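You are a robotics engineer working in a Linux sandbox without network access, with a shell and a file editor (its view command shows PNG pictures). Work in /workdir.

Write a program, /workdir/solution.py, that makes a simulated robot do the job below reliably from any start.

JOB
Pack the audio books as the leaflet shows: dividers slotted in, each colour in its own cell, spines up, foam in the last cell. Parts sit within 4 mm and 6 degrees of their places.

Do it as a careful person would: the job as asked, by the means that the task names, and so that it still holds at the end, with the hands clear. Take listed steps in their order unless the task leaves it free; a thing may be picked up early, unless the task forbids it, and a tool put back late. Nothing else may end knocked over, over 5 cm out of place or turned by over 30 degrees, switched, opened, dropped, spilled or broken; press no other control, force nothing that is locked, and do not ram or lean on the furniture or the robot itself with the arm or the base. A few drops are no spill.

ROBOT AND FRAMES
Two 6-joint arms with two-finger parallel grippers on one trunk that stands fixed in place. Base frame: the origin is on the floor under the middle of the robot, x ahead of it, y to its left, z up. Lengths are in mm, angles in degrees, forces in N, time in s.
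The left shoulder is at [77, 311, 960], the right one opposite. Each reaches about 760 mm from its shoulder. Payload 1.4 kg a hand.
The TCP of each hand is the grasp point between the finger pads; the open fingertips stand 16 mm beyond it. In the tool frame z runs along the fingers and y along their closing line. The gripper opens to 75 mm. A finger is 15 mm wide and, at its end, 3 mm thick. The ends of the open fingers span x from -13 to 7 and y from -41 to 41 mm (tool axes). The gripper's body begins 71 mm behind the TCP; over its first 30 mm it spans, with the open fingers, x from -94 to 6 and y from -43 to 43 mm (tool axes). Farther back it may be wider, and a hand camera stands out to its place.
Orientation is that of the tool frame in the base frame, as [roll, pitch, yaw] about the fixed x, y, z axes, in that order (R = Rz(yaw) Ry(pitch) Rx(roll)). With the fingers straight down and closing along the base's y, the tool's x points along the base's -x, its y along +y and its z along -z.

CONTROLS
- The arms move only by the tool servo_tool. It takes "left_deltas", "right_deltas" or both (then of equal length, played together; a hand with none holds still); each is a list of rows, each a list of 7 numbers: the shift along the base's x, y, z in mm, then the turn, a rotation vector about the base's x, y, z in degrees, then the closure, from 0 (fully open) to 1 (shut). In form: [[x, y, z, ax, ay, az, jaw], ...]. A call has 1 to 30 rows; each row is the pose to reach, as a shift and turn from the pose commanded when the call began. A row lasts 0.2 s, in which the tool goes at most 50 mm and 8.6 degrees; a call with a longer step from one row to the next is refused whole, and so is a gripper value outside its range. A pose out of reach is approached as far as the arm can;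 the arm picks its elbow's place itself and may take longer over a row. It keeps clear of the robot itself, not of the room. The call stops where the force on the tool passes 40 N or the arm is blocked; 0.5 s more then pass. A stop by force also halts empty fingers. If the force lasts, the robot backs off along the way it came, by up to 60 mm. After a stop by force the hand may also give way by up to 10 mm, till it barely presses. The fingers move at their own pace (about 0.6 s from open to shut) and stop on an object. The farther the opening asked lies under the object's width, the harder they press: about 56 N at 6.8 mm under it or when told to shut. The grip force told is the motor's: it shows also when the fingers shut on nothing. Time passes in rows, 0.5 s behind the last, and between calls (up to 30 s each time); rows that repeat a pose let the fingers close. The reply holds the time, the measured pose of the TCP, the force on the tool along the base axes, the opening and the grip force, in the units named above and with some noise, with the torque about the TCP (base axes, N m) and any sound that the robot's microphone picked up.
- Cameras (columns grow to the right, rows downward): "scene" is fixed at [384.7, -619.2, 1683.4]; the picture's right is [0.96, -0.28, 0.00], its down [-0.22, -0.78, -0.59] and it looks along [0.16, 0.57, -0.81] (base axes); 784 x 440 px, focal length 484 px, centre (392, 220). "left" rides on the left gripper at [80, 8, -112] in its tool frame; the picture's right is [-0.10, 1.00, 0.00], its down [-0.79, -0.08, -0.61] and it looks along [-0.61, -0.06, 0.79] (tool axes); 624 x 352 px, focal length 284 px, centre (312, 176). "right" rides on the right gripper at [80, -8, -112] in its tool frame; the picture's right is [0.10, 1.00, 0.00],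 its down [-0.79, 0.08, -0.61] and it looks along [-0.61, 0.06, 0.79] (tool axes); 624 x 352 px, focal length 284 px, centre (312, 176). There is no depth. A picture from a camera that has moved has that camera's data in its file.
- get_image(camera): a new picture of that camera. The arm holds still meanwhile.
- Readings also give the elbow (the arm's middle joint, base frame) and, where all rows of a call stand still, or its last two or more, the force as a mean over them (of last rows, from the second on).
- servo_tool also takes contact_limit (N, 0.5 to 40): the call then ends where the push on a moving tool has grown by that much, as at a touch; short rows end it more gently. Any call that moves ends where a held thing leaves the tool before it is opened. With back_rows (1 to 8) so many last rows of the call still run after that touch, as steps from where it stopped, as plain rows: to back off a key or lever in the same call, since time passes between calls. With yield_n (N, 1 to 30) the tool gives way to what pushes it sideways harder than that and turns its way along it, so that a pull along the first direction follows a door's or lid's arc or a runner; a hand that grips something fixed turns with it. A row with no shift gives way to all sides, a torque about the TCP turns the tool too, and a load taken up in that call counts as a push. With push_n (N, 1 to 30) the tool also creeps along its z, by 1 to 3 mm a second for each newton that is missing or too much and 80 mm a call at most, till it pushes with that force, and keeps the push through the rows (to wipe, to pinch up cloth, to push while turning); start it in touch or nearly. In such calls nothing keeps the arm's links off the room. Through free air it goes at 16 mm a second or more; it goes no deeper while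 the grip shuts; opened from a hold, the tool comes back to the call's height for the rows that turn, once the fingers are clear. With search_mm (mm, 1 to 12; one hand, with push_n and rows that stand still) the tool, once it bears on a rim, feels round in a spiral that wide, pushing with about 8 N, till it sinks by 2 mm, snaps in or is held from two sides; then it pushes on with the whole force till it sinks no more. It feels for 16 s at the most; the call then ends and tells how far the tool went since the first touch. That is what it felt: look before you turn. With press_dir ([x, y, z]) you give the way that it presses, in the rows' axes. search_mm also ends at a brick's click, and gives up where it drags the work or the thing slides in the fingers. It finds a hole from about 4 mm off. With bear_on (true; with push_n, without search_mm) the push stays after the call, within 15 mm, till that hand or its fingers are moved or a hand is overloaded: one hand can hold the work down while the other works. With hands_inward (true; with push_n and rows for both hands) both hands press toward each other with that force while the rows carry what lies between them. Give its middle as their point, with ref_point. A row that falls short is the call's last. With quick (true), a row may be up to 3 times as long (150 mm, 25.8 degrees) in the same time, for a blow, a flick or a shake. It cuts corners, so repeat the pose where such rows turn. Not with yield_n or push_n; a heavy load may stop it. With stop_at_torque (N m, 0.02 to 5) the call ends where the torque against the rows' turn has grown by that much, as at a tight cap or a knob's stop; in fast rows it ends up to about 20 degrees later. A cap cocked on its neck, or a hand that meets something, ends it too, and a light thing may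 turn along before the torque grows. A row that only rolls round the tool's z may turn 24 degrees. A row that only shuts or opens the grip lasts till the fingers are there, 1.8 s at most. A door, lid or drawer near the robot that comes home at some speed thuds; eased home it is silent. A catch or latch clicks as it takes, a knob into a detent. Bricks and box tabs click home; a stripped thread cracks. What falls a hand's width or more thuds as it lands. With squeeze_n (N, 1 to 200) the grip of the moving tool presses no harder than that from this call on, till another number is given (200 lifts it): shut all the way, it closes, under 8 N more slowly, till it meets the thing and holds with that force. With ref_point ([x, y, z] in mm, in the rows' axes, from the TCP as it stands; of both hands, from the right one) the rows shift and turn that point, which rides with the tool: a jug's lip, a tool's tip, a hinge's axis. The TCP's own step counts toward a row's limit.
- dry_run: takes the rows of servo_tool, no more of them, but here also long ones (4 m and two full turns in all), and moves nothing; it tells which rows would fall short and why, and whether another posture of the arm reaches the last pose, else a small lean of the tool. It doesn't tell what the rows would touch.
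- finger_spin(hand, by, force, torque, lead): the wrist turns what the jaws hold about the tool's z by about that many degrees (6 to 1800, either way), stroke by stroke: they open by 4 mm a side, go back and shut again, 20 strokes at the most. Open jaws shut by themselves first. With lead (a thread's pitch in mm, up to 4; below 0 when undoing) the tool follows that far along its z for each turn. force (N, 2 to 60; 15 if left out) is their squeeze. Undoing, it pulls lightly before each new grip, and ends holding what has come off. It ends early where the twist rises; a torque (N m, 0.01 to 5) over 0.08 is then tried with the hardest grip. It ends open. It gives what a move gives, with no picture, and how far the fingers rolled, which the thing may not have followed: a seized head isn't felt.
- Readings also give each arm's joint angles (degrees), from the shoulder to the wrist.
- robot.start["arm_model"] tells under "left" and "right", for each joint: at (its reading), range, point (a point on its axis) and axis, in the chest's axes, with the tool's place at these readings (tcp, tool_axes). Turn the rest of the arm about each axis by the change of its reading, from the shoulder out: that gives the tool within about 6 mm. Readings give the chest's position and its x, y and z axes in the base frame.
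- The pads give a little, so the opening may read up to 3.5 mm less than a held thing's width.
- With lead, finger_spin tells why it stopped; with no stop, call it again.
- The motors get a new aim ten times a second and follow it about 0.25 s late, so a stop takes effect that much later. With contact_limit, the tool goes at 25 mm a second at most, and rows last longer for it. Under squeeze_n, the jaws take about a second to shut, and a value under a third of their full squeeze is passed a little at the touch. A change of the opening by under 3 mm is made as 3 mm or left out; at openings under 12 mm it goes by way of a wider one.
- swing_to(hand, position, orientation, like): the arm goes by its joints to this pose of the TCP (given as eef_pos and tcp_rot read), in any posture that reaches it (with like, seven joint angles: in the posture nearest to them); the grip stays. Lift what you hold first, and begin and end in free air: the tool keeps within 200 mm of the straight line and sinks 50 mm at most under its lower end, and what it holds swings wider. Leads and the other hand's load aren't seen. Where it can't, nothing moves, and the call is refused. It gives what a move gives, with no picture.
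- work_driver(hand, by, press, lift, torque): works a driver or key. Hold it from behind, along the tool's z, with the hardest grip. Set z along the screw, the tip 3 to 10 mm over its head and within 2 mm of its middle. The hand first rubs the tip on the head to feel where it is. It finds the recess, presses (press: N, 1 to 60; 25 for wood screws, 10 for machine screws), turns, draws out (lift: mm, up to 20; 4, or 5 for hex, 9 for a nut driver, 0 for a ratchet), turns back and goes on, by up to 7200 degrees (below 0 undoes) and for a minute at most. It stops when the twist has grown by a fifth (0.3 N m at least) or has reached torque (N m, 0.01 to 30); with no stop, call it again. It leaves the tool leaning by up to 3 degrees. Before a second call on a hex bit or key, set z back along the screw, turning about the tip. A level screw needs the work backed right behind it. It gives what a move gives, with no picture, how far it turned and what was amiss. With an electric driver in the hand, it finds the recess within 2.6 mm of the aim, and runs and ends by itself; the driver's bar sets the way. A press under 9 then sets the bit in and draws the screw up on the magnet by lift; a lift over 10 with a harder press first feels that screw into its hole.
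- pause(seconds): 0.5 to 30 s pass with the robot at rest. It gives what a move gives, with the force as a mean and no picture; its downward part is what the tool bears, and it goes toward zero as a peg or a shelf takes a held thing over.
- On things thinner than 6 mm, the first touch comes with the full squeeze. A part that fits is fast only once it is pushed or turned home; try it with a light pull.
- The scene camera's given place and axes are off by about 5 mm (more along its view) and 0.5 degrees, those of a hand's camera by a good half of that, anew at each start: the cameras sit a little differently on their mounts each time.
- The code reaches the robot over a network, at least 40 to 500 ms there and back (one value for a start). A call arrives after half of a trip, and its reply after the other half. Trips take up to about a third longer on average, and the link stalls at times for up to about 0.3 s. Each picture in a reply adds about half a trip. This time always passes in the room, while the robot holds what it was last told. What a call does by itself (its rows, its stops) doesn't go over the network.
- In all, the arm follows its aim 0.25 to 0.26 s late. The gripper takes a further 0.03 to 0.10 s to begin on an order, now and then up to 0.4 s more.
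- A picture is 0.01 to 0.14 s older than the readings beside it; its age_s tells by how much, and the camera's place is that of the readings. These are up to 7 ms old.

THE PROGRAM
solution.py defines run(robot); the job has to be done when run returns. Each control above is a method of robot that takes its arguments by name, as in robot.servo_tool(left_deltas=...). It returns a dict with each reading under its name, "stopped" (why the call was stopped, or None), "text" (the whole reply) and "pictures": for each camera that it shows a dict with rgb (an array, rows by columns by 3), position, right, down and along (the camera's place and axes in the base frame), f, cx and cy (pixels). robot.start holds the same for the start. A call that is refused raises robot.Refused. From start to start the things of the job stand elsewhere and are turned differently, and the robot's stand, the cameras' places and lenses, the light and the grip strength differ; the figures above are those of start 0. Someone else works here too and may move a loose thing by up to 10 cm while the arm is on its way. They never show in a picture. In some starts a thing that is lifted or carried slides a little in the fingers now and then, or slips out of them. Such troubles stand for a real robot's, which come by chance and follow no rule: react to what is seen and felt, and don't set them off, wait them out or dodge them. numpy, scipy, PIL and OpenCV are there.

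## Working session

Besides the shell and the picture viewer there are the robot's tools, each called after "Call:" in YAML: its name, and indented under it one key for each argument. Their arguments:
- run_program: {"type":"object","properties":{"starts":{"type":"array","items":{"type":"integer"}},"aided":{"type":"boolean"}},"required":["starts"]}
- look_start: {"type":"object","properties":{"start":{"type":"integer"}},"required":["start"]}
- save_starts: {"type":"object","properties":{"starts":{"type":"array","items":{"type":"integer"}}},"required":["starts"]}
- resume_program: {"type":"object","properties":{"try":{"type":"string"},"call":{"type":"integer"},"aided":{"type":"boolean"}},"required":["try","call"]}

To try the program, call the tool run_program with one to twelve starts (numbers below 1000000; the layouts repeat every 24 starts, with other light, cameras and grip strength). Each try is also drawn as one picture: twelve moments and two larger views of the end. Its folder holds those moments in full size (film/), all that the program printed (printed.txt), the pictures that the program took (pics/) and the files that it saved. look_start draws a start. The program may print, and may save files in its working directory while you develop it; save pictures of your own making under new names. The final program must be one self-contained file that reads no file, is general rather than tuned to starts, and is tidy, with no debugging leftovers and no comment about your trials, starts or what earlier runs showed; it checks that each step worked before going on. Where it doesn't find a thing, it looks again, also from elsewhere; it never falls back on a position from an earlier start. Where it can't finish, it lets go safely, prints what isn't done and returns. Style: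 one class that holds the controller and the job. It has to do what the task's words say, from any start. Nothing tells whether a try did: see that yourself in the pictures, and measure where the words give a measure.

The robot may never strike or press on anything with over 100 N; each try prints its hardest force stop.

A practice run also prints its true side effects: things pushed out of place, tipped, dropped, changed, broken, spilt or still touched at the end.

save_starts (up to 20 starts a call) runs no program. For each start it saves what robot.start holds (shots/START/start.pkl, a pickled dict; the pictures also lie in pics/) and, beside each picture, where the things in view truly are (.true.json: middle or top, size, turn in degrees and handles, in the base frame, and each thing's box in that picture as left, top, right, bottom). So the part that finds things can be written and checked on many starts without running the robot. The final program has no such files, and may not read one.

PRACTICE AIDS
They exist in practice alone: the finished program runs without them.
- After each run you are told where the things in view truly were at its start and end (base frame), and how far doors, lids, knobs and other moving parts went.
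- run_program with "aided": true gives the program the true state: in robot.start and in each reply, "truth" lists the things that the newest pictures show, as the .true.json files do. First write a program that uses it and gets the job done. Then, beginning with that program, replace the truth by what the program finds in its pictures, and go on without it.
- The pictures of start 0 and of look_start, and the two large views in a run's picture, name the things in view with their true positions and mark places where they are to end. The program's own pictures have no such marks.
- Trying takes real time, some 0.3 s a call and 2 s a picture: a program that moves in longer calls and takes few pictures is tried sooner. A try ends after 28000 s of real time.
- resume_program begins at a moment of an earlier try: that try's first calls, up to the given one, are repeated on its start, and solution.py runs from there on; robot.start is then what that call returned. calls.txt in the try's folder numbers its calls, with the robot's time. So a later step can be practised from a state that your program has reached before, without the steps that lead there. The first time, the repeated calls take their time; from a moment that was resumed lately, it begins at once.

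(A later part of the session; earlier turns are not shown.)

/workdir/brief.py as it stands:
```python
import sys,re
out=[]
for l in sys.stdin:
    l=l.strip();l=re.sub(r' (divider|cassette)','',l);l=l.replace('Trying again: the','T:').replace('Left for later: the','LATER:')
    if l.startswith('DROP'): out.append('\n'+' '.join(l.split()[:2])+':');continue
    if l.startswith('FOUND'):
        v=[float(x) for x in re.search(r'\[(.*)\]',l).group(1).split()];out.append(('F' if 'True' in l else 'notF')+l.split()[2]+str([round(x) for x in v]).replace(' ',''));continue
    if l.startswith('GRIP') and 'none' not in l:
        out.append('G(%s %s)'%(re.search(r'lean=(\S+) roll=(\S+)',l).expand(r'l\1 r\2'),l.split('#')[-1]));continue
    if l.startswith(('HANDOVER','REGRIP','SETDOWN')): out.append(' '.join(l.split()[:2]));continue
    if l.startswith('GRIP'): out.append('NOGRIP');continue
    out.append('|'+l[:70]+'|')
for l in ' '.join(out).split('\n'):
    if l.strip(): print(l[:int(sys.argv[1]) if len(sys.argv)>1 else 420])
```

Call:
run_program:
  starts: [337,343,346,356,359,361,367,370,380,383,339,357]
  aided: true

```text
start 337: the program ran to its end; ended at 1388 s after 610 calls; force stops 1, the hardest at 40 N; side effects: none; picture: runs/038_start337/film.png
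truly, at the start (base frame, mm): cassette box middle [697.0, -3.0, 768.0], turned 92.0 degrees; comb divider middle [495.0, 392.0, 770.0], turned 0.0 degrees; cross divider middle [495.0, 432.0, 770.0], turned 0.0 degrees; cross divider middle [495.0, -332.0, 770.0], turned 0.0 degrees; cross divider middle [495.0, -372.0, 770.0], turned 0.0 degrees; boxed cassette middle [429.0, -205.0, 781.0], turned -90.0 degrees; boxed cassette middle [561.0, 345.0, 781.0], turned -90.0 degrees; boxed cassette middle [561.0, -285.0, 781.0], turned -90.0 degrees; boxed cassette middle [561.0, 305.0, 781.0], turned -90.0 degrees; boxed cassette middle [429.0, -245.0, 781.0], turned -90.0 degrees; boxed cassette middle [429.0, 345.0, 781.0], turned -90.0 degrees; boxed cassette middle [429.0, -285.0, 781.0], turned -90.0 degrees; boxed cassette middle [561.0, 265.0, 781.0], turned -90.0 degrees; boxed cassette middle [429.0, 305.0, 781.0], turned -90.0 degrees; boxed cassette middle [561.0, -205.0, 781.0], turned -90.0 degrees; boxed cassette middle [429.0, -165.0, 781.0], turned -90.0 degrees
truly, at the end (base frame, mm): cassette box middle [457.0, -1.0, 768.0], turned 89.0 degrees; comb divider middle [455.0, 0.0, 773.0], turned -91.0 degrees; cross divider middle [458.0, 39.0, 773.0], turned -1.0 degrees; cross divider middle [457.0, -1.0, 773.0], turned -2.0 degrees; cross divider middle [455.0, -41.0, 773.0], turned -1.0 degrees; boxed cassette middle [396.0, -68.0, 784.0], turned -91.0 degrees; boxed cassette middle [396.0, -50.0, 784.0], turned -91.0 degrees; boxed cassette middle [397.0, -27.0, 784.0], turned -91.0 degrees; boxed cassette middle [399.0, -9.0, 784.0], turned -92.0 degrees; boxed cassette middle [398.0, 14.0, 784.0], turned -91.0 degrees; boxed cassette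 middle [399.0, 31.0, 784.0], turned -91.0 degrees; boxed cassette middle [400.0, 54.0, 784.0], turned -91.0 degrees; boxed cassette middle [400.0, 71.0, 784.0], turned -91.0 degrees; boxed cassette middle [512.0, -56.0, 784.0], turned -91.0 degrees; boxed cassette middle [512.0, -73.0, 784.0], turned -91.0 degrees; boxed cassette middle [515.0, -13.0, 784.0], turned -91.0 degrees

start 343: the program ran to its end; ended at 1163 s after 607 calls; force stops 0; side effects: none; picture: runs/038_start343/film.png
truly, at the start (base frame, mm): cassette box middle [646.0, 90.0, 768.0], turned -89.0 degrees; comb divider middle [495.0, 442.0, 770.0], turned 0.0 degrees; cross divider middle [495.0, 482.0, 770.0], turned 0.0 degrees; cross divider middle [495.0, -282.0, 770.0], turned 0.0 degrees; cross divider middle [495.0, -322.0, 770.0], turned 0.0 degrees; boxed cassette middle [429.0, -155.0, 781.0], turned -90.0 degrees; boxed cassette middle [561.0, 395.0, 781.0], turned -90.0 degrees; boxed cassette middle [561.0, -235.0, 781.0], turned -90.0 degrees; boxed cassette middle [561.0, 355.0, 781.0], turned -90.0 degrees; boxed cassette middle [429.0, -195.0, 781.0], turned -90.0 degrees; boxed cassette middle [429.0, 395.0, 781.0], turned -90.0 degrees; boxed cassette middle [429.0, -235.0, 781.0], turned -90.0 degrees; boxed cassette middle [561.0, 315.0, 781.0], turned -90.0 degrees; boxed cassette middle [429.0, 355.0, 781.0], turned -90.0 degrees; boxed cassette middle [561.0, -155.0, 781.0], turned -90.0 degrees; boxed cassette middle [429.0, -115.0, 781.0], turned -90.0 degrees
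truly, at the end (base frame, mm): cassette box middle [455.0, 23.0, 768.0], turned -89.0 degrees; comb divider middle [457.0, 23.0, 773.0], turned -89.0 degrees; cross divider middle [455.0, 22.0, 773.0], turned 1.0 degrees; cross divider middle [457.0, -19.0, 773.0], turned 1.0 degrees; boxed cassette middle [512.0, 95.0, 784.0], turned -89.0 degrees; boxed cassette middle [513.0, 76.0, 784.0], turned -89.0 degrees; boxed cassette middle [514.0, 53.0, 784.0], turned -89.0 degrees; boxed cassette middle [514.0, 34.0, 784.0], turned -89.0 degrees; boxed cassette middle [513.0, 11.0, 784.0], turned -89.0 degrees; boxed cassette middle [515.0, -7.0, 784.0], turned -89.0 degrees; boxed cassette middle [515.0, -29.0, 784.0], turned -88.0 degrees; boxed cassette middle [516.0, -46.0, 784.0], turned -89.0 degrees; boxed cassette middle [398.0, 72.0, 784.0], turned -89.0 degrees; boxed cassette middle [398.0, 91.0, 784.0], turned -90.0 degrees; boxed cassette middle [397.0, 31.0, 784.0], turned -89.0 degrees; boxed cassette middle [397.0, 48.0, 784.0], turned -89.0 degrees

start 346: the program ran to its end; ended at 1235 s after 570 calls; force stops 0; side effects: none; picture: runs/038_start346/film.png
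truly, at the start (base frame, mm): cassette box middle [636.0, 51.0, 768.0], turned -91.0 degrees; comb divider middle [495.0, 442.0, 770.0], turned 0.0 degrees; cross divider middle [495.0, 482.0, 770.0], turned 0.0 degrees; cross divider middle [495.0, -282.0, 770.0], turned 0.0 degrees; cross divider middle [495.0, -322.0, 770.0], turned 0.0 degrees; boxed cassette middle [429.0, -155.0, 781.0], turned -90.0 degrees; boxed cassette middle [561.0, 395.0, 781.0], turned -90.0 degrees; boxed cassette middle [561.0, -235.0, 781.0], turned -90.0 degrees; boxed cassette middle [561.0, 355.0, 781.0], turned -90.0 degrees; boxed cassette middle [429.0, -195.0, 781.0], turned -90.0 degrees; boxed cassette middle [429.0, 395.0, 781.0], turned -90.0 degrees; boxed cassette middle [429.0, -235.0, 781.0], turned -90.0 degrees; boxed cassette middle [561.0, 315.0, 781.0], turned -90.0 degrees; boxed cassette middle [429.0, 355.0, 781.0], turned -90.0 degrees; boxed cassette middle [561.0, -155.0, 781.0], turned -90.0 degrees; boxed cassette middle [429.0, -115.0, 781.0], turned -90.0 degrees
truly, at the end (base frame, mm): cassette box middle [452.0, 22.0, 768.0], turned -88.0 degrees; comb divider middle [453.0, 22.0, 773.0], turned -88.0 degrees; cross divider middle [452.0, 22.0, 773.0], turned 2.0 degrees; cross divider middle [454.0, -20.0, 773.0], turned 2.0 degrees; boxed cassette middle [507.0, 93.0, 784.0], turned -89.0 degrees; boxed cassette middle [509.0, 74.0, 784.0], turned -88.0 degrees; boxed cassette middle [508.0, 54.0, 784.0], turned -88.0 degrees; boxed cassette middle [511.0, 34.0, 784.0], turned -88.0 degrees; boxed cassette middle [509.0, 12.0, 784.0], turned -88.0 degrees; boxed cassette middle [512.0, -8.0, 784.0], turned -88.0 degrees; boxed cassette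 middle [511.0, -29.0, 784.0], turned -88.0 degrees; boxed cassette middle [513.0, -47.0, 784.0], turned -88.0 degrees; boxed cassette middle [394.0, 71.0, 784.0], turned -89.0 degrees; boxed cassette middle [394.0, 90.0, 784.0], turned -89.0 degrees; boxed cassette middle [393.0, 31.0, 784.0], turned -88.0 degrees; boxed cassette middle [394.0, 48.0, 784.0], turned -88.0 degrees

start 356: the program ran to its end; ended at 1172 s after 597 calls; force stops 0; side effects: none; picture: runs/038_start356/film.png
truly, at the start (base frame, mm): cassette box middle [611.0, 52.0, 768.0], turned -90.0 degrees; comb divider middle [495.0, 442.0, 770.0], turned 0.0 degrees; cross divider middle [495.0, 482.0, 770.0], turned 0.0 degrees; cross divider middle [495.0, -282.0, 770.0], turned 0.0 degrees; cross divider middle [495.0, -322.0, 770.0], turned 0.0 degrees; boxed cassette middle [429.0, -155.0, 781.0], turned -90.0 degrees; boxed cassette middle [561.0, 395.0, 781.0], turned -90.0 degrees; boxed cassette middle [561.0, -235.0, 781.0], turned -90.0 degrees; boxed cassette middle [561.0, 355.0, 781.0], turned -90.0 degrees; boxed cassette middle [429.0, -195.0, 781.0], turned -90.0 degrees; boxed cassette middle [429.0, 395.0, 781.0], turned -90.0 degrees; boxed cassette middle [429.0, -235.0, 781.0], turned -90.0 degrees; boxed cassette middle [561.0, 315.0, 781.0], turned -90.0 degrees; boxed cassette middle [429.0, 355.0, 781.0], turned -90.0 degrees; boxed cassette middle [561.0, -155.0, 781.0], turned -90.0 degrees; boxed cassette middle [429.0, -115.0, 781.0], turned -90.0 degrees
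truly, at the end (base frame, mm): cassette box middle [453.0, 21.0, 768.0], turned -90.0 degrees; comb divider middle [454.0, 21.0, 773.0], turned -90.0 degrees; cross divider middle [454.0, 61.0, 773.0], turned 0.0 degrees; cross divider middle [453.0, 21.0, 773.0], turned 0.0 degrees; cross divider middle [454.0, -20.0, 773.0], turned 0.0 degrees; boxed cassette middle [510.0, 91.0, 784.0], turned -91.0 degrees; boxed cassette middle [513.0, 74.0, 784.0], turned -91.0 degrees; boxed cassette middle [510.0, 49.0, 784.0], turned -90.0 degrees; boxed cassette middle [513.0, 31.0, 784.0], turned -90.0 degrees; boxed cassette middle [512.0, 9.0, 784.0], turned -90.0 degrees; boxed cassette middle [512.0, -8.0, 784.0], turned -90.0 degrees; boxed cassette middle [511.0, -33.0, 784.0], turned -90.0 degrees; boxed cassette middle [513.0, -50.0, 784.0], turned -90.0 degrees; boxed cassette middle [396.0, 73.0, 784.0], turned -91.0 degrees; boxed cassette middle [396.0, 90.0, 784.0], turned -91.0 degrees; boxed cassette middle [397.0, 31.0, 784.0], turned -90.0 degrees

start 359: the program ran to its end; ended at 1286 s after 609 calls; force stops 0; side effects: none; picture: runs/038_start359/film.png
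truly, at the start (base frame, mm): cassette box middle [671.0, 73.0, 768.0], turned -77.0 degrees; comb divider middle [495.0, 442.0, 770.0], turned 0.0 degrees; cross divider middle [495.0, 482.0, 770.0], turned 0.0 degrees; cross divider middle [495.0, -282.0, 770.0], turned 0.0 degrees; cross divider middle [495.0, -322.0, 770.0], turned 0.0 degrees; boxed cassette middle [429.0, -155.0, 781.0], turned -90.0 degrees; boxed cassette middle [561.0, 395.0, 781.0], turned -90.0 degrees; boxed cassette middle [561.0, -235.0, 781.0], turned -90.0 degrees; boxed cassette middle [561.0, 355.0, 781.0], turned -90.0 degrees; boxed cassette middle [429.0, -195.0, 781.0], turned -90.0 degrees; boxed cassette middle [429.0, 395.0, 781.0], turned -90.0 degrees; boxed cassette middle [429.0, -235.0, 781.0], turned -90.0 degrees; boxed cassette middle [561.0, 315.0, 781.0], turned -90.0 degrees; boxed cassette middle [429.0, 355.0, 781.0], turned -90.0 degrees; boxed cassette middle [561.0, -155.0, 781.0], turned -90.0 degrees; boxed cassette middle [429.0, -115.0, 781.0], turned -90.0 degrees
truly, at the end (base frame, mm): cassette box middle [456.0, 26.0, 768.0], turned -88.0 degrees; comb divider middle [457.0, 26.0, 773.0], turned -88.0 degrees; cross divider middle [456.0, 25.0, 773.0], turned 2.0 degrees; cross divider middle [459.0, -16.0, 773.0], turned 2.0 degrees; boxed cassette middle [512.0, 98.0, 784.0], turned -88.0 degrees; boxed cassette middle [514.0, 78.0, 784.0], turned -88.0 degrees; boxed cassette middle [514.0, 56.0, 784.0], turned -88.0 degrees; boxed cassette middle [515.0, 37.0, 784.0], turned -88.0 degrees; boxed cassette middle [516.0, 15.0, 784.0], turned -87.0 degrees; boxed cassette middle [516.0, -4.0, 784.0], turned -88.0 degrees; boxed cassette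 middle [517.0, -25.0, 784.0], turned -88.0 degrees; boxed cassette middle [517.0, -43.0, 784.0], turned -88.0 degrees; boxed cassette middle [399.0, 74.0, 784.0], turned -88.0 degrees; boxed cassette middle [396.0, 92.0, 784.0], turned -88.0 degrees; boxed cassette middle [398.0, 33.0, 784.0], turned -88.0 degrees; boxed cassette middle [400.0, 52.0, 784.0], turned -88.0 degrees

start 361: the program ran to its end; ended at 1264 s after 607 calls; force stops 0; side effects: none; picture: runs/038_start361/film.png
truly, at the start (base frame, mm): cassette box middle [697.0, -3.0, 768.0], turned 92.0 degrees; comb divider middle [495.0, 392.0, 770.0], turned 0.0 degrees; cross divider middle [495.0, 432.0, 770.0], turned 0.0 degrees; cross divider middle [495.0, -332.0, 770.0], turned 0.0 degrees; cross divider middle [495.0, -372.0, 770.0], turned 0.0 degrees; boxed cassette middle [429.0, -205.0, 781.0], turned -90.0 degrees; boxed cassette middle [561.0, 345.0, 781.0], turned -90.0 degrees; boxed cassette middle [561.0, -285.0, 781.0], turned -90.0 degrees; boxed cassette middle [561.0, 305.0, 781.0], turned -90.0 degrees; boxed cassette middle [429.0, -245.0, 781.0], turned -90.0 degrees; boxed cassette middle [429.0, 345.0, 781.0], turned -90.0 degrees; boxed cassette middle [429.0, -285.0, 781.0], turned -90.0 degrees; boxed cassette middle [561.0, 265.0, 781.0], turned -90.0 degrees; boxed cassette middle [429.0, 305.0, 781.0], turned -90.0 degrees; boxed cassette middle [561.0, -205.0, 781.0], turned -90.0 degrees; boxed cassette middle [429.0, -165.0, 781.0], turned -90.0 degrees
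truly, at the end (base frame, mm): cassette box middle [454.0, -1.0, 768.0], turned 90.0 degrees; comb divider middle [453.0, 0.0, 773.0], turned -90.0 degrees; cross divider middle [453.0, 0.0, 773.0], turned 0.0 degrees; cross divider middle [453.0, -41.0, 773.0], turned 0.0 degrees; boxed cassette middle [395.0, -70.0, 784.0], turned -90.0 degrees; boxed cassette middle [396.0, -53.0, 784.0], turned -90.0 degrees; boxed cassette middle [395.0, -30.0, 784.0], turned -90.0 degrees; boxed cassette middle [396.0, -10.0, 784.0], turned -90.0 degrees; boxed cassette middle [395.0, 13.0, 784.0], turned -91.0 degrees; boxed cassette middle [396.0, 31.0, 784.0], turned -90.0 degrees; boxed cassette middle [395.0, 53.0, 784.0], turned -90.0 degrees; boxed cassette middle [395.0, 70.0, 784.0], turned -90.0 degrees; boxed cassette middle [511.0, -51.0, 784.0], turned -90.0 degrees; boxed cassette middle [509.0, -68.0, 784.0], turned -90.0 degrees; boxed cassette middle [512.0, -11.0, 784.0], turned -90.0 degrees; boxed cassette middle [511.0, -28.0, 784.0], turned -90.0 degrees

start 367: the program ran to its end; ended at 1281 s after 589 calls; force stops 0; side effects: none; picture: runs/038_start367/film.png
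truly, at the start (base frame, mm): cassette box middle [646.0, 90.0, 768.0], turned -89.0 degrees; comb divider middle [495.0, 442.0, 770.0], turned 0.0 degrees; cross divider middle [495.0, 482.0, 770.0], turned 0.0 degrees; cross divider middle [495.0, -282.0, 770.0], turned 0.0 degrees; cross divider middle [495.0, -322.0, 770.0], turned 0.0 degrees; boxed cassette middle [429.0, -155.0, 781.0], turned -90.0 degrees; boxed cassette middle [561.0, 395.0, 781.0], turned -90.0 degrees; boxed cassette middle [561.0, -235.0, 781.0], turned -90.0 degrees; boxed cassette middle [561.0, 355.0, 781.0], turned -90.0 degrees; boxed cassette middle [429.0, -195.0, 781.0], turned -90.0 degrees; boxed cassette middle [429.0, 395.0, 781.0], turned -90.0 degrees; boxed cassette middle [429.0, -235.0, 781.0], turned -90.0 degrees; boxed cassette middle [561.0, 315.0, 781.0], turned -90.0 degrees; boxed cassette middle [429.0, 355.0, 781.0], turned -90.0 degrees; boxed cassette middle [561.0, -155.0, 781.0], turned -90.0 degrees; boxed cassette middle [429.0, -115.0, 781.0], turned -90.0 degrees
truly, at the end (base frame, mm): cassette box middle [453.0, 22.0, 768.0], turned -89.0 degrees; comb divider middle [454.0, 22.0, 773.0], turned -89.0 degrees; cross divider middle [454.0, 21.0, 773.0], turned 1.0 degrees; cross divider middle [455.0, -20.0, 773.0], turned 1.0 degrees; boxed cassette middle [511.0, 93.0, 784.0], turned -89.0 degrees; boxed cassette middle [511.0, 73.0, 784.0], turned -89.0 degrees; boxed cassette middle [512.0, 51.0, 784.0], turned -90.0 degrees; boxed cassette middle [512.0, 33.0, 784.0], turned -90.0 degrees; boxed cassette middle [512.0, 11.0, 784.0], turned -90.0 degrees; boxed cassette middle [512.0, -8.0, 784.0], turned -90.0 degrees; boxed cassette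 middle [513.0, -31.0, 784.0], turned -89.0 degrees; boxed cassette middle [512.0, -48.0, 784.0], turned -89.0 degrees; boxed cassette middle [396.0, 71.0, 784.0], turned -89.0 degrees; boxed cassette middle [397.0, 91.0, 784.0], turned -90.0 degrees; boxed cassette middle [395.0, 30.0, 784.0], turned -89.0 degrees; boxed cassette middle [397.0, 50.0, 784.0], turned -90.0 degrees

start 370: the program ran to its end; ended at 1333 s after 631 calls; force stops 0; side effects: none; picture: runs/038_start370/film.png
truly, at the start (base frame, mm): cassette box middle [636.0, 51.0, 768.0], turned -91.0 degrees; comb divider middle [495.0, 442.0, 770.0], turned 0.0 degrees; cross divider middle [495.0, 482.0, 770.0], turned 0.0 degrees; cross divider middle [495.0, -282.0, 770.0], turned 0.0 degrees; cross divider middle [495.0, -322.0, 770.0], turned 0.0 degrees; boxed cassette middle [429.0, -155.0, 781.0], turned -90.0 degrees; boxed cassette middle [561.0, 395.0, 781.0], turned -90.0 degrees; boxed cassette middle [561.0, -235.0, 781.0], turned -90.0 degrees; boxed cassette middle [561.0, 355.0, 781.0], turned -90.0 degrees; boxed cassette middle [429.0, -195.0, 781.0], turned -90.0 degrees; boxed cassette middle [429.0, 395.0, 781.0], turned -90.0 degrees; boxed cassette middle [429.0, -235.0, 781.0], turned -90.0 degrees; boxed cassette middle [561.0, 315.0, 781.0], turned -90.0 degrees; boxed cassette middle [429.0, 355.0, 781.0], turned -90.0 degrees; boxed cassette middle [561.0, -155.0, 781.0], turned -90.0 degrees; boxed cassette middle [429.0, -115.0, 781.0], turned -90.0 degrees
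truly, at the end (base frame, mm): cassette box middle [453.0, 22.0, 768.0], turned -89.0 degrees; comb divider middle [454.0, 21.0, 773.0], turned -89.0 degrees; cross divider middle [454.0, 21.0, 773.0], turned 1.0 degrees; cross divider middle [455.0, -20.0, 773.0], turned 1.0 degrees; boxed cassette middle [509.0, 92.0, 784.0], turned -89.0 degrees; boxed cassette middle [511.0, 74.0, 784.0], turned -89.0 degrees; boxed cassette middle [511.0, 51.0, 784.0], turned -89.0 degrees; boxed cassette middle [511.0, 33.0, 784.0], turned -89.0 degrees; boxed cassette middle [512.0, 12.0, 784.0], turned -89.0 degrees; boxed cassette middle [513.0, -8.0, 784.0], turned -88.0 degrees; boxed cassette middle [513.0, -30.0, 784.0], turned -89.0 degrees; boxed cassette middle [514.0, -48.0, 784.0], turned -89.0 degrees; boxed cassette middle [395.0, 72.0, 784.0], turned -89.0 degrees; boxed cassette middle [393.0, 90.0, 784.0], turned -89.0 degrees; boxed cassette middle [396.0, 30.0, 784.0], turned -89.0 degrees; boxed cassette middle [396.0, 49.0, 784.0], turned -89.0 degrees

start 380: the program ran to its end; ended at 1360 s after 637 calls; force stops 0; side effects: none; picture: runs/038_start380/film.png
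truly, at the start (base frame, mm): cassette box middle [611.0, 52.0, 768.0], turned -90.0 degrees; comb divider middle [495.0, 442.0, 770.0], turned 0.0 degrees; cross divider middle [495.0, 482.0, 770.0], turned 0.0 degrees; cross divider middle [495.0, -282.0, 770.0], turned 0.0 degrees; cross divider middle [495.0, -322.0, 770.0], turned 0.0 degrees; boxed cassette middle [429.0, -155.0, 781.0], turned -90.0 degrees; boxed cassette middle [561.0, 395.0, 781.0], turned -90.0 degrees; boxed cassette middle [561.0, -235.0, 781.0], turned -90.0 degrees; boxed cassette middle [561.0, 355.0, 781.0], turned -90.0 degrees; boxed cassette middle [429.0, -195.0, 781.0], turned -90.0 degrees; boxed cassette middle [429.0, 395.0, 781.0], turned -90.0 degrees; boxed cassette middle [429.0, -235.0, 781.0], turned -90.0 degrees; boxed cassette middle [561.0, 315.0, 781.0], turned -90.0 degrees; boxed cassette middle [429.0, 355.0, 781.0], turned -90.0 degrees; boxed cassette middle [561.0, -155.0, 781.0], turned -90.0 degrees; boxed cassette middle [429.0, -115.0, 781.0], turned -90.0 degrees
truly, at the end (base frame, mm): cassette box middle [456.0, 21.0, 768.0], turned -90.0 degrees; comb divider middle [457.0, 21.0, 773.0], turned -90.0 degrees; cross divider middle [457.0, 20.0, 773.0], turned 0.0 degrees; cross divider middle [456.0, -21.0, 773.0], turned 0.0 degrees; boxed cassette middle [514.0, 91.0, 784.0], turned -90.0 degrees; boxed cassette middle [515.0, 72.0, 784.0], turned -90.0 degrees; boxed cassette middle [514.0, 51.0, 784.0], turned -90.0 degrees; boxed cassette middle [515.0, 30.0, 784.0], turned -90.0 degrees; boxed cassette middle [513.0, 9.0, 784.0], turned -90.0 degrees; boxed cassette middle [515.0, -11.0, 784.0], turned -90.0 degrees; boxed cassette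 middle [513.0, -32.0, 784.0], turned -90.0 degrees; boxed cassette middle [513.0, -50.0, 784.0], turned -90.0 degrees; boxed cassette middle [399.0, 72.0, 784.0], turned -90.0 degrees; boxed cassette middle [398.0, 91.0, 784.0], turned -90.0 degrees; boxed cassette middle [399.0, 31.0, 784.0], turned -90.0 degrees; boxed cassette middle [398.0, 51.0, 784.0], turned -90.0 degrees

start 383: the program ran to its end; ended at 1320 s after 601 calls; force stops 0; side effects: none; picture: runs/038_start383/film.png
truly, at the start (base frame, mm): cassette box middle [671.0, 73.0, 768.0], turned -77.0 degrees; comb divider middle [495.0, 442.0, 770.0], turned 0.0 degrees; cross divider middle [495.0, 482.0, 770.0], turned 0.0 degrees; cross divider middle [495.0, -282.0, 770.0], turned 0.0 degrees; cross divider middle [495.0, -322.0, 770.0], turned 0.0 degrees; boxed cassette middle [429.0, -155.0, 781.0], turned -90.0 degrees; boxed cassette middle [561.0, 395.0, 781.0], turned -90.0 degrees; boxed cassette middle [561.0, -235.0, 781.0], turned -90.0 degrees; boxed cassette middle [561.0, 355.0, 781.0], turned -90.0 degrees; boxed cassette middle [429.0, -195.0, 781.0], turned -90.0 degrees; boxed cassette middle [429.0, 395.0, 781.0], turned -90.0 degrees; boxed cassette middle [429.0, -235.0, 781.0], turned -90.0 degrees; boxed cassette middle [561.0, 315.0, 781.0], turned -90.0 degrees; boxed cassette middle [429.0, 355.0, 781.0], turned -90.0 degrees; boxed cassette middle [561.0, -155.0, 781.0], turned -90.0 degrees; boxed cassette middle [429.0, -115.0, 781.0], turned -90.0 degrees
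truly, at the end (base frame, mm): cassette box middle [454.0, 21.0, 768.0], turned -88.0 degrees; comb divider middle [454.0, 21.0, 773.0], turned -89.0 degrees; cross divider middle [455.0, 21.0, 773.0], turned 2.0 degrees; cross divider middle [456.0, -20.0, 773.0], turned 2.0 degrees; boxed cassette middle [509.0, 93.0, 784.0], turned -88.0 degrees; boxed cassette middle [511.0, 75.0, 784.0], turned -88.0 degrees; boxed cassette middle [510.0, 51.0, 784.0], turned -89.0 degrees; boxed cassette middle [513.0, 33.0, 784.0], turned -89.0 degrees; boxed cassette middle [512.0, 12.0, 784.0], turned -88.0 degrees; boxed cassette middle [511.0, -9.0, 784.0], turned -88.0 degrees; boxed cassette middle [513.0, -31.0, 784.0], turned -89.0 degrees; boxed cassette middle [515.0, -48.0, 784.0], turned -88.0 degrees; boxed cassette middle [396.0, 69.0, 784.0], turned -88.0 degrees; boxed cassette middle [394.0, 89.0, 784.0], turned -89.0 degrees; boxed cassette middle [396.0, 30.0, 784.0], turned -89.0 degrees; boxed cassette middle [395.0, 48.0, 784.0], turned -89.0 degrees

start 339: the program ran to its end; ended at 1117 s after 565 calls; force stops 0; side effects: none; picture: runs/038_start339/film.png
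truly, at the start (base frame, mm): cassette box middle [623.0, 49.0, 768.0], turned -101.0 degrees; comb divider middle [495.0, 392.0, 770.0], turned 0.0 degrees; cross divider middle [495.0, 432.0, 770.0], turned 0.0 degrees; cross divider middle [495.0, -332.0, 770.0], turned 0.0 degrees; cross divider middle [495.0, -372.0, 770.0], turned 0.0 degrees; boxed cassette middle [429.0, -205.0, 781.0], turned -90.0 degrees; boxed cassette middle [561.0, 345.0, 781.0], turned -90.0 degrees; boxed cassette middle [561.0, -285.0, 781.0], turned -90.0 degrees; boxed cassette middle [561.0, 305.0, 781.0], turned -90.0 degrees; boxed cassette middle [429.0, -245.0, 781.0], turned -90.0 degrees; boxed cassette middle [429.0, 345.0, 781.0], turned -90.0 degrees; boxed cassette middle [429.0, -285.0, 781.0], turned -90.0 degrees; boxed cassette middle [561.0, 265.0, 781.0], turned -90.0 degrees; boxed cassette middle [429.0, 305.0, 781.0], turned -90.0 degrees; boxed cassette middle [561.0, -205.0, 781.0], turned -90.0 degrees; boxed cassette middle [429.0, -165.0, 781.0], turned -90.0 degrees
truly, at the end (base frame, mm): cassette box middle [455.0, -2.0, 768.0], turned -89.0 degrees; comb divider middle [456.0, -2.0, 773.0], turned -89.0 degrees; cross divider middle [455.0, -3.0, 773.0], turned 1.0 degrees; cross divider middle [456.0, -44.0, 773.0], turned 1.0 degrees; boxed cassette middle [513.0, 68.0, 784.0], turned -89.0 degrees; boxed cassette middle [513.0, 51.0, 784.0], turned -89.0 degrees; boxed cassette middle [512.0, 28.0, 784.0], turned -89.0 degrees; boxed cassette middle [514.0, 8.0, 784.0], turned -89.0 degrees; boxed cassette middle [515.0, -14.0, 784.0], turned -89.0 degrees; boxed cassette middle [515.0, -33.0, 784.0], turned -89.0 degrees; boxed cassette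 middle [514.0, -54.0, 784.0], turned -89.0 degrees; boxed cassette middle [513.0, -72.0, 784.0], turned -89.0 degrees; boxed cassette middle [397.0, 47.0, 784.0], turned -89.0 degrees; boxed cassette middle [397.0, 66.0, 784.0], turned -89.0 degrees; boxed cassette middle [397.0, 6.0, 784.0], turned -89.0 degrees; boxed cassette middle [396.0, 26.0, 784.0], turned -88.0 degrees

start 357: the program ran to its end; ended at 1297 s after 617 calls; force stops 0; side effects: none; picture: runs/038_start357/film.png
truly, at the start (base frame, mm): cassette box middle [608.0, 68.0, 768.0], turned -168.0 degrees; comb divider middle [495.0, 442.0, 770.0], turned 0.0 degrees; cross divider middle [495.0, 482.0, 770.0], turned 0.0 degrees; cross divider middle [495.0, -282.0, 770.0], turned 0.0 degrees; cross divider middle [495.0, -322.0, 770.0], turned 0.0 degrees; boxed cassette middle [429.0, -155.0, 781.0], turned -90.0 degrees; boxed cassette middle [561.0, 395.0, 781.0], turned -90.0 degrees; boxed cassette middle [561.0, -235.0, 781.0], turned -90.0 degrees; boxed cassette middle [561.0, 355.0, 781.0], turned -90.0 degrees; boxed cassette middle [429.0, -195.0, 781.0], turned -90.0 degrees; boxed cassette middle [429.0, 395.0, 781.0], turned -90.0 degrees; boxed cassette middle [429.0, -235.0, 781.0], turned -90.0 degrees; boxed cassette middle [561.0, 315.0, 781.0], turned -90.0 degrees; boxed cassette middle [429.0, 355.0, 781.0], turned -90.0 degrees; boxed cassette middle [561.0, -155.0, 781.0], turned -90.0 degrees; boxed cassette middle [429.0, -115.0, 781.0], turned -90.0 degrees
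truly, at the end (base frame, mm): cassette box middle [453.0, 18.0, 768.0], turned -90.0 degrees; comb divider middle [454.0, 18.0, 773.0], turned -90.0 degrees; cross divider middle [453.0, 17.0, 773.0], turned 0.0 degrees; cross divider middle [454.0, -24.0, 773.0], turned 0.0 degrees; boxed cassette middle [510.0, 88.0, 784.0], turned -90.0 degrees; boxed cassette middle [512.0, 70.0, 784.0], turned -90.0 degrees; boxed cassette middle [510.0, 46.0, 784.0], turned -90.0 degrees; boxed cassette middle [511.0, 27.0, 784.0], turned -90.0 degrees; boxed cassette middle [510.0, 6.0, 784.0], turned -90.0 degrees; boxed cassette middle [512.0, -13.0, 784.0], turned -90.0 degrees; boxed cassette middle [512.0, -36.0, 784.0], turned -90.0 degrees; boxed cassette middle [511.0, -53.0, 784.0], turned -90.0 degrees; boxed cassette middle [398.0, 69.0, 784.0], turned -90.0 degrees; boxed cassette middle [395.0, 88.0, 784.0], turned -91.0 degrees; boxed cassette middle [395.0, 27.0, 784.0], turned -90.0 degrees; boxed cassette middle [395.0, 48.0, 784.0], turned -90.0 degrees
```

```bash
cd /workdir; cat summ2.sh; for d in runs/038_start*; do echo "== $d $(tail -1 $d/log.txt)"; grep -E "^(GRIP foam|Trying|Left for|Stopping|   !!|Trace|.*Error)" $d/log.txt | cut -c1-150 | head -12; done
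```

```text
#!/bin/bash
for d in runs/$1_start*; do echo "== $d"; grep -E 'DRAG|DROP|Not packed|Stopping|Left for|HANDOVER|REGRIP|SETDOWN|Trying|packed|Error|stopped in|FOUND|False|lean=-?[1-9]|roll=-?[1-9]|GRIP.*none' $d/log.txt | grep -v slipped | python3 brief.py | cut -c1-${3:-420} | head -${2:-30}; done
== runs/038_start337 The box is packed.
   !! call 187 421.9 stopped in row 14 (right hand): the held thing left the tool; the commanded pose is now the measured one [[428.2, -201.5, 922.9]]
Trying again: the red cassette slipped out of the fingers
GRIP foam left at=[ 0.   5.2 44.5] tilt=5 lean=-44 roll=0 open=75 serves=False cost=243 #558
GRIP foam left at=[-5.   0.  67.1] tilt=12 lean=0 roll=0 open=53 serves=True cost=12 #578
   !! call 601 1354.1 stopped in row 1 (left hand): the force on the tool passed its limit at 40 N (the readings are from after the stop); the command
Trying again: the left hand ran into something
== runs/038_start339 The box is packed.
GRIP foam right at=[-38.   -3.   58.8] tilt=38 lean=22 roll=0 open=63 serves=False cost=232 #516
GRIP foam left at=[-12.    0.   67.4] tilt=18 lean=0 roll=0 open=53 serves=True cost=18 #534
== runs/038_start343 The box is packed.
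Trying again: the cross divider isn't where it was
GRIP foam left at=[ 0.  -4.6 49.2] tilt=5 lean=38 roll=0 open=75 serves=False cost=231 #552
GRIP foam left at=[ 0.   0.  66.5] tilt=5 lean=0 roll=0 open=53 serves=True cost=5 #571
== runs/038_start346 The box is packed.
GRIP foam left at=[42.  -4.6 49.2] tilt=5 lean=38 roll=0 open=75 serves=False cost=231 #518
GRIP foam left at=[ 0.   0.  66.5] tilt=5 lean=0 roll=0 open=53 serves=True cost=5 #537
== runs/038_start356 The box is packed.
Trying again: the red cassette caught on the rim
Trying again: the left hand doesn't get to its place
GRIP foam left at=[ 0.  -4.6 49.2] tilt=5 lean=38 roll=0 open=75 serves=False cost=231 #548
GRIP foam left at=[ 0.   0.  66.5] tilt=5 lean=0 roll=0 open=53 serves=True cost=5 #564
== runs/038_start357 The box is packed.
GRIP foam left at=[-38.    3.   58.8] tilt=38 lean=-22 roll=0 open=63 serves=False cost=232 #534
GRIP foam left at=[-5.   0.  67.1] tilt=12 lean=0 roll=0 open=53 serves=True cost=12 #551
Trying again: the foam doesn't go down
GRIP foam left at=[-5.   0.  67.1] tilt=12 lean=0 roll=0 open=53 serves=True cost=12 #584
== runs/038_start359 The box is packed.
GRIP foam left at=[42.   3.8 54.3] tilt=5 lean=-30 roll=0 open=69 serves=False cost=215 #547
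GRIP foam left at=[ 0.   0.  66.5] tilt=5 lean=0 roll=0 open=53 serves=True cost=5 #566
== runs/038_start361 The box is packed.
   !! call 268 547.7 stopped in row 7 (left hand): the held thing left the tool; the commanded pose is now the measured one [[437.4, 343.7, 859.1]]
Trying again: the blue cassette slipped out of the fingers
GRIP foam left at=[ 0.   5.2 44.5] tilt=5 lean=-44 roll=0 open=75 serves=False cost=243 #535
GRIP foam left at=[-5.   0.  67.1] tilt=12 lean=0 roll=0 open=53 serves=True cost=12 #551
Trying again: the far end of the foam doesn't go in
Trying again: the far end of the foam doesn't go in
== runs/038_start367 The box is packed.
GRIP foam left at=[ 0.  -4.6 49.2] tilt=5 lean=38 roll=0 open=75 serves=False cost=231 #536
GRIP foam left at=[ 0.   0.  66.5] tilt=5 lean=0 roll=0 open=53 serves=True cost=5 #555
== runs/038_start370 The box is packed.
   !! call 286 589.7 stopped in row 6 (right hand): the held thing left the tool; the commanded pose is now the measured one [[414.9, -192.2, 859.1]]
Trying again: the blue cassette slipped out of the fingers
Trying again: the white cassette isn't where it was
Trying again: the white cassette has slid between the fingers
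GRIP foam left at=[42.  -4.6 49.2] tilt=5 lean=38 roll=0 open=75 serves=False cost=231 #578
GRIP foam left at=[ 0.   0.  66.5] tilt=5 lean=0 roll=0 open=53 serves=True cost=5 #598
== runs/038_start380 The box is packed.
Trying again: the box isn't where it was
   !! call 422 829.9 stopped in row 9 (right hand): the held thing left the tool; the commanded pose is now the measured one [[550.6, -148.8, 871.9]]
Trying again: the green cassette slipped out of the fingers
GRIP foam left at=[ 0.  -4.6 49.2] tilt=5 lean=38 roll=0 open=75 serves=False cost=231 #557
   !! call 562 1113.3 stopped in row 2 (left hand): the held thing left the tool; the commanded pose is now the measured one [[711.9, 242.2, 804.0]]
Trying again: the left hand ran into something
GRIP foam left at=[ 0.   5.2 44.5] tilt=5 lean=-44 roll=0 open=75 serves=False cost=243 #572
   !! call 579 1180.3 stopped in row 2 (left hand): the held thing left the tool; the commanded pose is now the measured one [[749.4, 248.6, 800.4]]
Trying again: the left hand ran into something
GRIP foam left at=[ 0.   8.1 45.2] tilt=5 lean=-50 roll=0 open=75 serves=False cost=318 #589
GRIP foam left at=[ 0.   0.  66.5] tilt=5 lean=0 roll=0 open=53 serves=True cost=5 #605
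== runs/038_start383 The box is packed.
Trying again: the box isn't where it was
Trying again: the fingers don't get down to the white cassette
GRIP foam left at=[42.   3.8 54.3] tilt=5 lean=-30 roll=0 open=69 serves=False cost=215 #553
GRIP foam left at=[ 0.   0.  66.5] tilt=5 lean=0 roll=0 open=53 serves=True cost=5 #569
```

```bash
cd /workdir; f(){ grep -v "^      fit" runs/038_start$1/log.txt | grep -A$3 -B$4 -m1 "$2" | cut -c1-190; echo ----; }; f 380 "GRIP foam" 32 0; f 337 "call 601" 3 4; f 357 "foam doesn't go down" 3 14; f 361 "far end of the foam" 16 10; f 356 "caught on the rim" 18 8
```

```text
GRIP foam left at=[ 0.  -4.6 49.2] tilt=5 lean=38 roll=0 open=75 serves=False cost=231 #557
      try [ 1.3  0.9 -2.   0.1  0.6  0.1] [ 6.4 -6.1  5.   0.2 -0.3 -0. ]
   !! call 562 1113.3 stopped in row 2 (left hand): the held thing left the tool; the commanded pose is now the measured one [[711.9, 242.2, 804.0]]
Trying again: the left hand ran into something
SEARCH 2 foam [704.2 251.6 738.1]
FOUND True 829 foam [741.9 255.1 739.6   0.4   0.1 -87.2] m=0.60
GRIP foam left at=[ 0.   5.2 44.5] tilt=5 lean=-44 roll=0 open=75 serves=False cost=243 #572
      try [ 2.1 -6.4 -6.3  0.1 -0.4  0.1] [0. 0. 0. 0. 0. 0.]
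      try [ 1.4 -0.3 -1.6 -0.3 -0.1  0.1] [ 0.   0.9 -5.5 -0.1  0.  -0. ]
   !! call 579 1180.3 stopped in row 2 (left hand): the held thing left the tool; the commanded pose is now the measured one [[749.4, 248.6, 800.4]]
Trying again: the left hand ran into something
SEARCH 3 foam [743.7 256.6 738.5]
FOUND True 915 foam [776.6 256.9 740.8  -0.8  -2.3  94.5] m=0.50
GRIP foam left at=[ 0.   8.1 45.2] tilt=5 lean=-50 roll=0 open=75 serves=False cost=318 #589
      try [ 0.5 -0.4 -0.9  0.   0.2 -0. ] [0. 0. 0. 0. 0. 0.]
   closed 27.6
   closed 23.4
   glide [376.5 174.1 134.5] [369.6 281.9 135.9] #598
      try [ 1.8  1.5 -1.2 -0.2  0.3 -0. ] [ 0.1  0.1 -0.2  0.   0.   0. ]
   settle [-114.7  173.1   26.9] [ -6.7 172.1  26.1] #602
   glide [-113.   172.9   17.2] [ -5.  172.1  16.7] #603
SETDOWN foam [387.8 197.6 740.    0.    0.    0. ] #605
GRIP foam left at=[ 0.   0.  66.5] tilt=5 lean=0 roll=0 open=53 serves=True cost=5 #605
      try [ 1.   0.3  3.3 -0.  -0.1 -0.2] [ 0.7 -0.2 -0.3 -0.  -0.1  0. ]
      try [-1.   0.6 -0.7 -0.1 -0.   0.1] [ 0.8 -0.2  1.3 -0.  -0.  -0. ]
   closed 24.8
   glide [-108.7  175.7  121.8] [ -0.7 173.9 122.5] #613
   seen [-110.4  -62.5  110.4] [ -3.2 -63.1 123.4] in hand [  0.2   0.4  66.1  -0.2 173.9  -0.4] #616
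      try [-0.3  0.5  0.3 -0.  -0.2 -0.1] [ 0.6 -0.4  1.1 -0.  -0.  -0. ]
   settle [-106.4  -61.1   83.6] [  0.5 -60.8  99.1] #617
   glide [-107.8  -62.    43.8] [ -0.9 -62.2  59.1] #618
   seen [-106.5  -61.5   42.2] [  0.4 -61.9  58.1] in hand [ -0.1   0.3  67.1  -0.4 174.1  -0.5] #620
   glide [-113.9  -62.3   32.5] [ -5.9 -62.4  33.9] #621
----
   glide [31.7 50.1 40.6] [139.2  51.1  51.1] #596
   wiggle [21.6 54.4 36.4] [129.4  54.8  43.5] #597
   glide [23.3 55.5 28.1] [131.1  56.   34.9] #598
   seen [10.9 61.8 28.3] [118.9  61.9  29.2] in hand [  7.1   0.3  61.5  -0.8 171.8  -0.6] #600
   !! call 601 1354.1 stopped in row 1 (left hand): the force on the tool passed its limit at 40 N (the readings are from after the stop); the commanded pose is now the measured one [[509.3,
Trying again: the left hand ran into something
FINAL pur 0.81 0 [ 0.7 -0.2  0.6] | pur 0.82 0 [-0.8  0.9 -0.2] | whi 0.90 0 [ 1.3 -1.  -0.1] | gre 0.87 0 [-0.6 -0.7 -0.3] | yel 0.83 0 [ 0.3 -0.9  0.7] | blu 0.73 0 [ 0.9  0.8 -0.1] | red 
The box is packed.
----
   closed 22.9
   glide [-108.4  170.1  123.6] [ -0.5 174.3 123.9] #559
   seen [-103.7  -60.9  110.8] [  3.  -61.5 127.2] in hand [ -9.5   0.   68.4  -0.  169.5  -0. ] #562
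      try [ 1.3 -0.8 -0.9  0.3  0.4 -0.2] [-2.  -0.6 -3.9 -0.6  0.9 -0.2]
      try [ 0.1  0.7  0.5 -0.1 -0.  -0.2] [-1.7 -0.5 -3.9 -0.5  0.8 -0.2]
   settle [-106.9  -60.8   83.5] [  0.  -60.4  98.6] #564
   glide [-101.1  -63.2   49.8] [  5.6 -62.6  66.9] #565
   seen [-100.2  -63.3   49.5] [  6.3 -62.6  67.1] in hand [ -9.6   0.   68.1  -0.  169.4  -0. ] #567
   glide [-110.7  -62.3   42. ] [ -2.7 -62.4  44.2] #568
   seen [-118.9  -62.1   42.6] [-10.9 -62.4  42. ] in hand [ -3.2  -0.1  69.   -0.1 167.9  -0. ] #570
   glide [-111.9  -62.4   37.4] [ -3.9 -63.   37.6] #571
   wiggle [-110.5  -62.9   36.4] [ -2.5 -63.4  37.1] #572
   glide [-111.9  -62.1   33.7] [ -3.9 -62.3  34.3] #573
   seen [-151.5  -61.8   63.9] [-51.2 -62.4  23.6] in hand [ 15.1   0.   70.1  -0.1 145.7  -0. ] #575
Trying again: the foam doesn't go down
   glide [-160.7  -53.3  152.1] [-61.4 -53.  109.6] #576
      try [ 5.2  1.6  0.3 -0.2  0.8  0. ] [-1.7 -0.6 -3.8 -0.6  0.8 -0.3]
      try [-1.6 -1.  -0.2  0.2 -0.4 -0.1] [ 0.6 -0.9 -2.5 -0.6  0.4 -0.3]
----
   closed 26.2
   glide [-120.   145.1  123.5] [-12.  147.1 123.1] #558
   seen [ 11.3  62.4 111.3] [118.3  62.  126.2] in hand [ -4.   -0.2  67.3  -0.2 168.5   0.2] #561
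      try [ 0.5  0.2  3.7  0.1  0.6 -0.1] [ 1.1  1.6 -0.3  0.   0.1  0.3]
      try [ 0.2  0.1  0.7 -0.1  0.1  0.1] [ 1.   1.6  1.5  0.  -0.2  0.3]
   settle [ 8.9 61.8 83.4] [115.9  61.7  98.2] #563
   glide [ 9.6 60.5 47. ] [116.5  60.3  62.4] #564
   seen [ 9.4 60.9 47.3] [116.5  60.4  61. ] in hand [ -4.7  -0.3  67.5  -0.5 167.8   0.2] #566
   glide [ 1.5 60.1 34.7] [109.5  59.6  35. ] #567
   seen [-6.  58.7 45.4] [101.7  58.1  37.8] in hand [ -2.5  -0.3  60.5  -0.3 163.8   0.3] #569
Trying again: the far end of the foam doesn't go in
   glide [ -4.9  59.4 126.9] [102.8  58.7 119.6] #570
   seen [ 12.5  58.5 115.5] [119.3  58.5 131.4] in hand [ -4.4  -0.3  62.3  -0.2 163.8   0.4] #573
      try [-0.8 -0.6  0.3  0.1 -0.2  0. ] [ 0.9  1.6  1.7  0.  -0.2  0.3]
   settle [10.1 61.  84. ] [117.   60.9  99.4] #574
   glide [ 8.3 60.7 47. ] [115.3  60.1  61.8] #575
   seen [10.2 61.5 45.3] [117.   61.1  61.7] in hand [ -4.3  -0.3  64.1  -0.2 164.6   0.5] #577
   glide [ 0.  60.9 34. ] [108.1  60.8  34.5] #578
   seen [-7.5 58.6 44.5] [100.3  59.1  37. ] in hand [ -2.2  -0.4  57.6   0.4 160.5   0.9] #580
Trying again: the far end of the foam doesn't go in
   glide [ -5.6  58.  131.1] [102.2  58.4 124.1] #581
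   seen [ 10.6  61.5 100.9] [117.2  62.  118.1] in hand [ -3.8  -0.4  61.6   0.3 162.8   1.1] #585
      try [ 7.5  3.7  7.4 -0.5  1.4 -0.1] [ 0.8  1.7  1.7  0.  -0.1  0.3]
      try [-0.9  0.1  0.5 -0.3  0.1 -0. ] [ 2.5  0.6  7.5 -0.1 -1.   0.3]
   settle [10.  61.8 84.1] [117.  62.  99.] #587
   glide [ 8.  62.3 44.2] [115.   62.3  58.9] #588
   seen [ 8.7 63.9 43.8] [115.8  64.   57.9] in hand [ -5.6  -0.4  62.4   0.3 162.4   1.1] #590
----
   seen [  7.7  71.3 110.1] [115.7  72.  124.3] in hand [-36.3  -0.   68.1   0.1 147.    0.1] #177
      try [ 4.3  0.7  2.8  0.   0.3 -0.5] [ 0.4  0.   1.1  0.1 -0.2 -0. ]
      try [ 0.4 -1.7  0.2  0.3  0.4 -0.4] [ 0.6 -0.1  3.8  0.2 -0.3 -0.1]
      try [ 1.6 -0.3 -0.7  0.1  0.3 -0.2] [ 0.7  0.3  3.9  0.4 -0.4 -0.2]
   settle [ 6.5 71.1 83.5] [114.5  71.3  98.1] #180
   glide [ 8.8 75.5 56.1] [116.5  75.6  72.8] #181
   wiggle [12.3 77.8 56.5] [119.8  77.2  74.6] #182
   seen [11.8 77.6 57. ] [119.5  77.   74.1] in hand [-36.5  -0.1  68.4   0.2 146.5   0.1] #184
Trying again: the red cassette caught on the rim
   glide [  9.2  75.1 107.8] [117.1  75.  123.2] #185
   seen [  7.1  70.6 113.9] [115.   70.4 129.6] in hand [-36.5  -0.1  68.5   0.2 146.7   0.1] #188
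      try [ 0.1 -1.   0.2 -0.   0.1  0.1] [ 1.1  0.4  4.   0.4 -0.5 -0.2]
   settle [ 8.4 70.9 83.8] [116.4  70.7  98.9] #189
   glide [ 7.  68.9 45.4] [115.   69.   60.5] #190
   seen [ 5.5 69.1 45.9] [113.5  69.7  60.6] in hand [-36.2  -0.1  68.2   0.5 146.5   0. ] #192
   glide [ 3.9 69.4 36. ] [112.9  68.8  37.6] #193
   seen [ 6.1 68.6 35.5] [115.1  68.4  38.1] in hand [-37.4  -0.2  68.4   0.6 146.9   0.1] #195
   glide [ 5.6 70.4 34. ] [114.6  69.7  35. ] #196
   seen [ 1.  69.6 32.2] [110.   69.1  34.5] in hand [-32.3  -0.2  70.3   0.6 147.4   0.1] #198
INSPECT red cassette m=0.77 [-1.5  0.2 -1.8  1.2 -0.4  0. ] True #202
GRIP yellow cassette left at=[-5.   0.  69.1] tilt=12 lean=0 roll=0 open=36 serves=True cost=12 #202
      try [-2.8  1.7 -3.4  0.  -0.8 -0.3] [ 3.9 -2.  -5.2  0.1  0.3 -0. ]
      try [-2.4  1.2 -3.4  0.  -0.6 -0.2] [ 3.4 -2.5 -7.3  0.1  0.7 -0.1]
   closed 16.3
   glide [ 52.2 336.  121.5] [161.2 336.8 120.4] #210
   seen [ 10.5  12.5 114.6] [118.5  12.4 128.8] in hand [ -3.   -0.3  70.9   0.1 167.    0.2] #213
      try [ 0.6  0.6  1.3 -0.1  0.6 -0.1] [ 3.1 -2.7 -7.5  0.1  0.9 -0.1]
----
```

```bash
cd /workdir; cat runs/0{24,25,26,27,34,38}_start*/log.txt | grep -E "^(Trying|Left for)" | sed -E 's/(red|yellow|blue|white|green|orange|purple) //; s/(left|right) hand/hand/' | sort | uniq -c | sort -rn; cat runs/0{24,25,26,27,34,38}_start*/log.txt | grep -c "^INSPECT foam"; grep -v "^      fit" runs/038_start337/log.txt | grep -B14 -m1 "call 601" | cut -c1-150; grep -v "^      fit" runs/038_start356/log.txt | grep -B16 -m1 "get to its" | cut -c1-150
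```

```text
     23 Trying again: the cross divider slipped out of the fingers
     20 Trying again: the cassette slipped out of the fingers
      8 Trying again: the comb divider slipped out of the fingers
      8 Trying again: the cassette has slid between the fingers
      7 Left for later: the foam can't be gripped where it is
      6 Trying again: the hand ran into something
      6 Trying again: the hand doesn't get to its place
      6 Trying again: the box isn't where it was
      5 Trying again: the cross divider isn't where it was
      4 Trying again: the fingers missed the foam
      4 Trying again: the far end of the cross divider doesn't go in
      4 Trying again: the cross divider caught on the rim
      4 Trying again: the cassette caught on the rim
      4 Left for later: the cross divider can't be gripped where it is
      2 Trying again: the fingers missed the cassette
      2 Trying again: the fingers don't get down to the cassette
      2 Trying again: the far end of the foam doesn't go in
      2 Trying again: the far end of the cassette doesn't go in
      1 Trying again: the right rack isn't where it was
      1 Trying again: the hand can't go where it should
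      1 Trying again: the foam has slid between the fingers
      1 Trying again: the foam doesn't go down
      1 Trying again: the foam caught on the rim
      1 Trying again: the fingers don't get down to the foam
      1 Trying again: the fingers don't get down to the comb divider
      1 Trying again: the far end of the comb divider doesn't go in
      1 Trying again: the cross divider can't be gripped where it is
      1 Trying again: the cassette isn't where it was
      1 Left for later: the hand ran into something
      1 Left for later: the fingers missed the cassette
      1 Left for later: the cassette can't be gripped where it is
43
      try [ 1.1 -0.4 -0.5  0.   0.5 -0.2] [-0.8 -4.  -0.3  0.7 -1.2  0.2]
   closed 24.5
   glide [-117.7  147.5  121.6] [ -9.8 152.3 121.5] #585
   seen [  6.6  61.8 115. ] [113.6  61.9 129.8] in hand [ -0.1  -0.1  65.3   0.  168.6   0.1] #588
      try [-0.5 -0.3  1.9 -0.3  0.5 -0.1] [-0.5 -3.9 -0.4  0.7 -1.4  0.2]
   settle [ 9.6 61.3 82.9] [116.7  61.4  97.1] #589
   glide [ 7.7 61.  45.7] [114.8  60.6  60. ] #590
   seen [ 6.1 61.8 45. ] [113.2  60.8  58.8] in hand [  2.5   0.6  64.9  -0.2 168.5  -0.6] #592
   glide [ 0.8 61.2 32.7] [108.8  60.8  33. ] #593
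   seen [ 4.8 60.1 24.4] [112.3  59.2  34.5] in hand [  3.7   0.6  67.8  -0.3 173.7  -0.7] #595
   glide [31.7 50.1 40.6] [139.2  51.1  51.1] #596
   wiggle [21.6 54.4 36.4] [129.4  54.8  43.5] #597
   glide [23.3 55.5 28.1] [131.1  56.   34.9] #598
   seen [10.9 61.8 28.3] [118.9  61.9  29.2] in hand [  7.1   0.3  61.5  -0.8 171.8  -0.6] #600
   !! call 601 1354.1 stopped in row 1 (left hand): the force on the tool passed its limit at 40 N (the readings are from after the stop); the command
   glide [  4.2 -12.1  31.6] [113.2 -12.2  32.6] #296
   seen [  4.5 -12.3  31.7] [113.5 -12.3  33.1] in hand [-21.5   0.1  68.7   0.1 156.1   0.2] #298
INSPECT blue cassette m=0.70 [-0.9 -0.3  1.9 -1.5 -0.5 -0.1] True #302
GRIP white cassette left at=[-20.    0.   69.5] tilt=24 lean=0 roll=0 open=36 serves=True cost=24 #302
      try [-7.7 -0.2 -8.9  0.1 -1.1 -0. ] [ 2.8 -2.9 -7.   0.1  0.8 -0.2]
      try [-6.1 -0.5 -8.2  0.  -0.7 -0.1] [ 1.6 -2.9 -7.5  0.1  1.4 -0.2]
      try [-4.4  0.3 -7.3 -0.1 -0.6 -0.1] [ 1.3 -2.8 -7.5  0.1  1.5 -0.2]
      try [-4.9  0.3 -7.6  0.  -0.6  0.1] [ 1.1 -2.9 -7.5  0.1  1.5 -0.2]
      try [-5.6 -0.1 -7.5 -0.  -0.7 -0. ] [ 1.  -3.  -7.5  0.1  1.5 -0.2]
      try [-4.4  0.5 -7.6 -0.  -0.5 -0. ] [ 0.7 -3.  -7.5  0.1  1.5 -0.2]
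      try [-3.8 -0.8 -8.  -0.  -0.3  0. ] [ 0.6 -3.1 -7.5  0.1  1.5 -0.2]
      try [-4.1  0.7 -7.  -0.  -0.6 -0. ] [ 0.6 -3.  -7.5  0.1  1.5 -0.2]
      try [-5.6 -0.6 -7.3 -0.  -0.8  0. ] [ 0.5 -3.1 -7.5  0.1  1.5 -0.2]
      try [-5.5  0.8 -7.6 -0.  -0.7 -0. ] [ 0.2 -3.  -7.5  0.1  1.5 -0.2]
      try [-5.4  0.5 -7.4  0.1 -0.7 -0. ] [-0.1 -3.2 -7.5  0.1  1.5 -0.2]
      try [-5.1 -0.1 -7.3 -0.  -0.7  0. ] [-0.4 -3.4 -7.5  0.1  1.5 -0.2]
Trying again: the left hand doesn't get to its place
```

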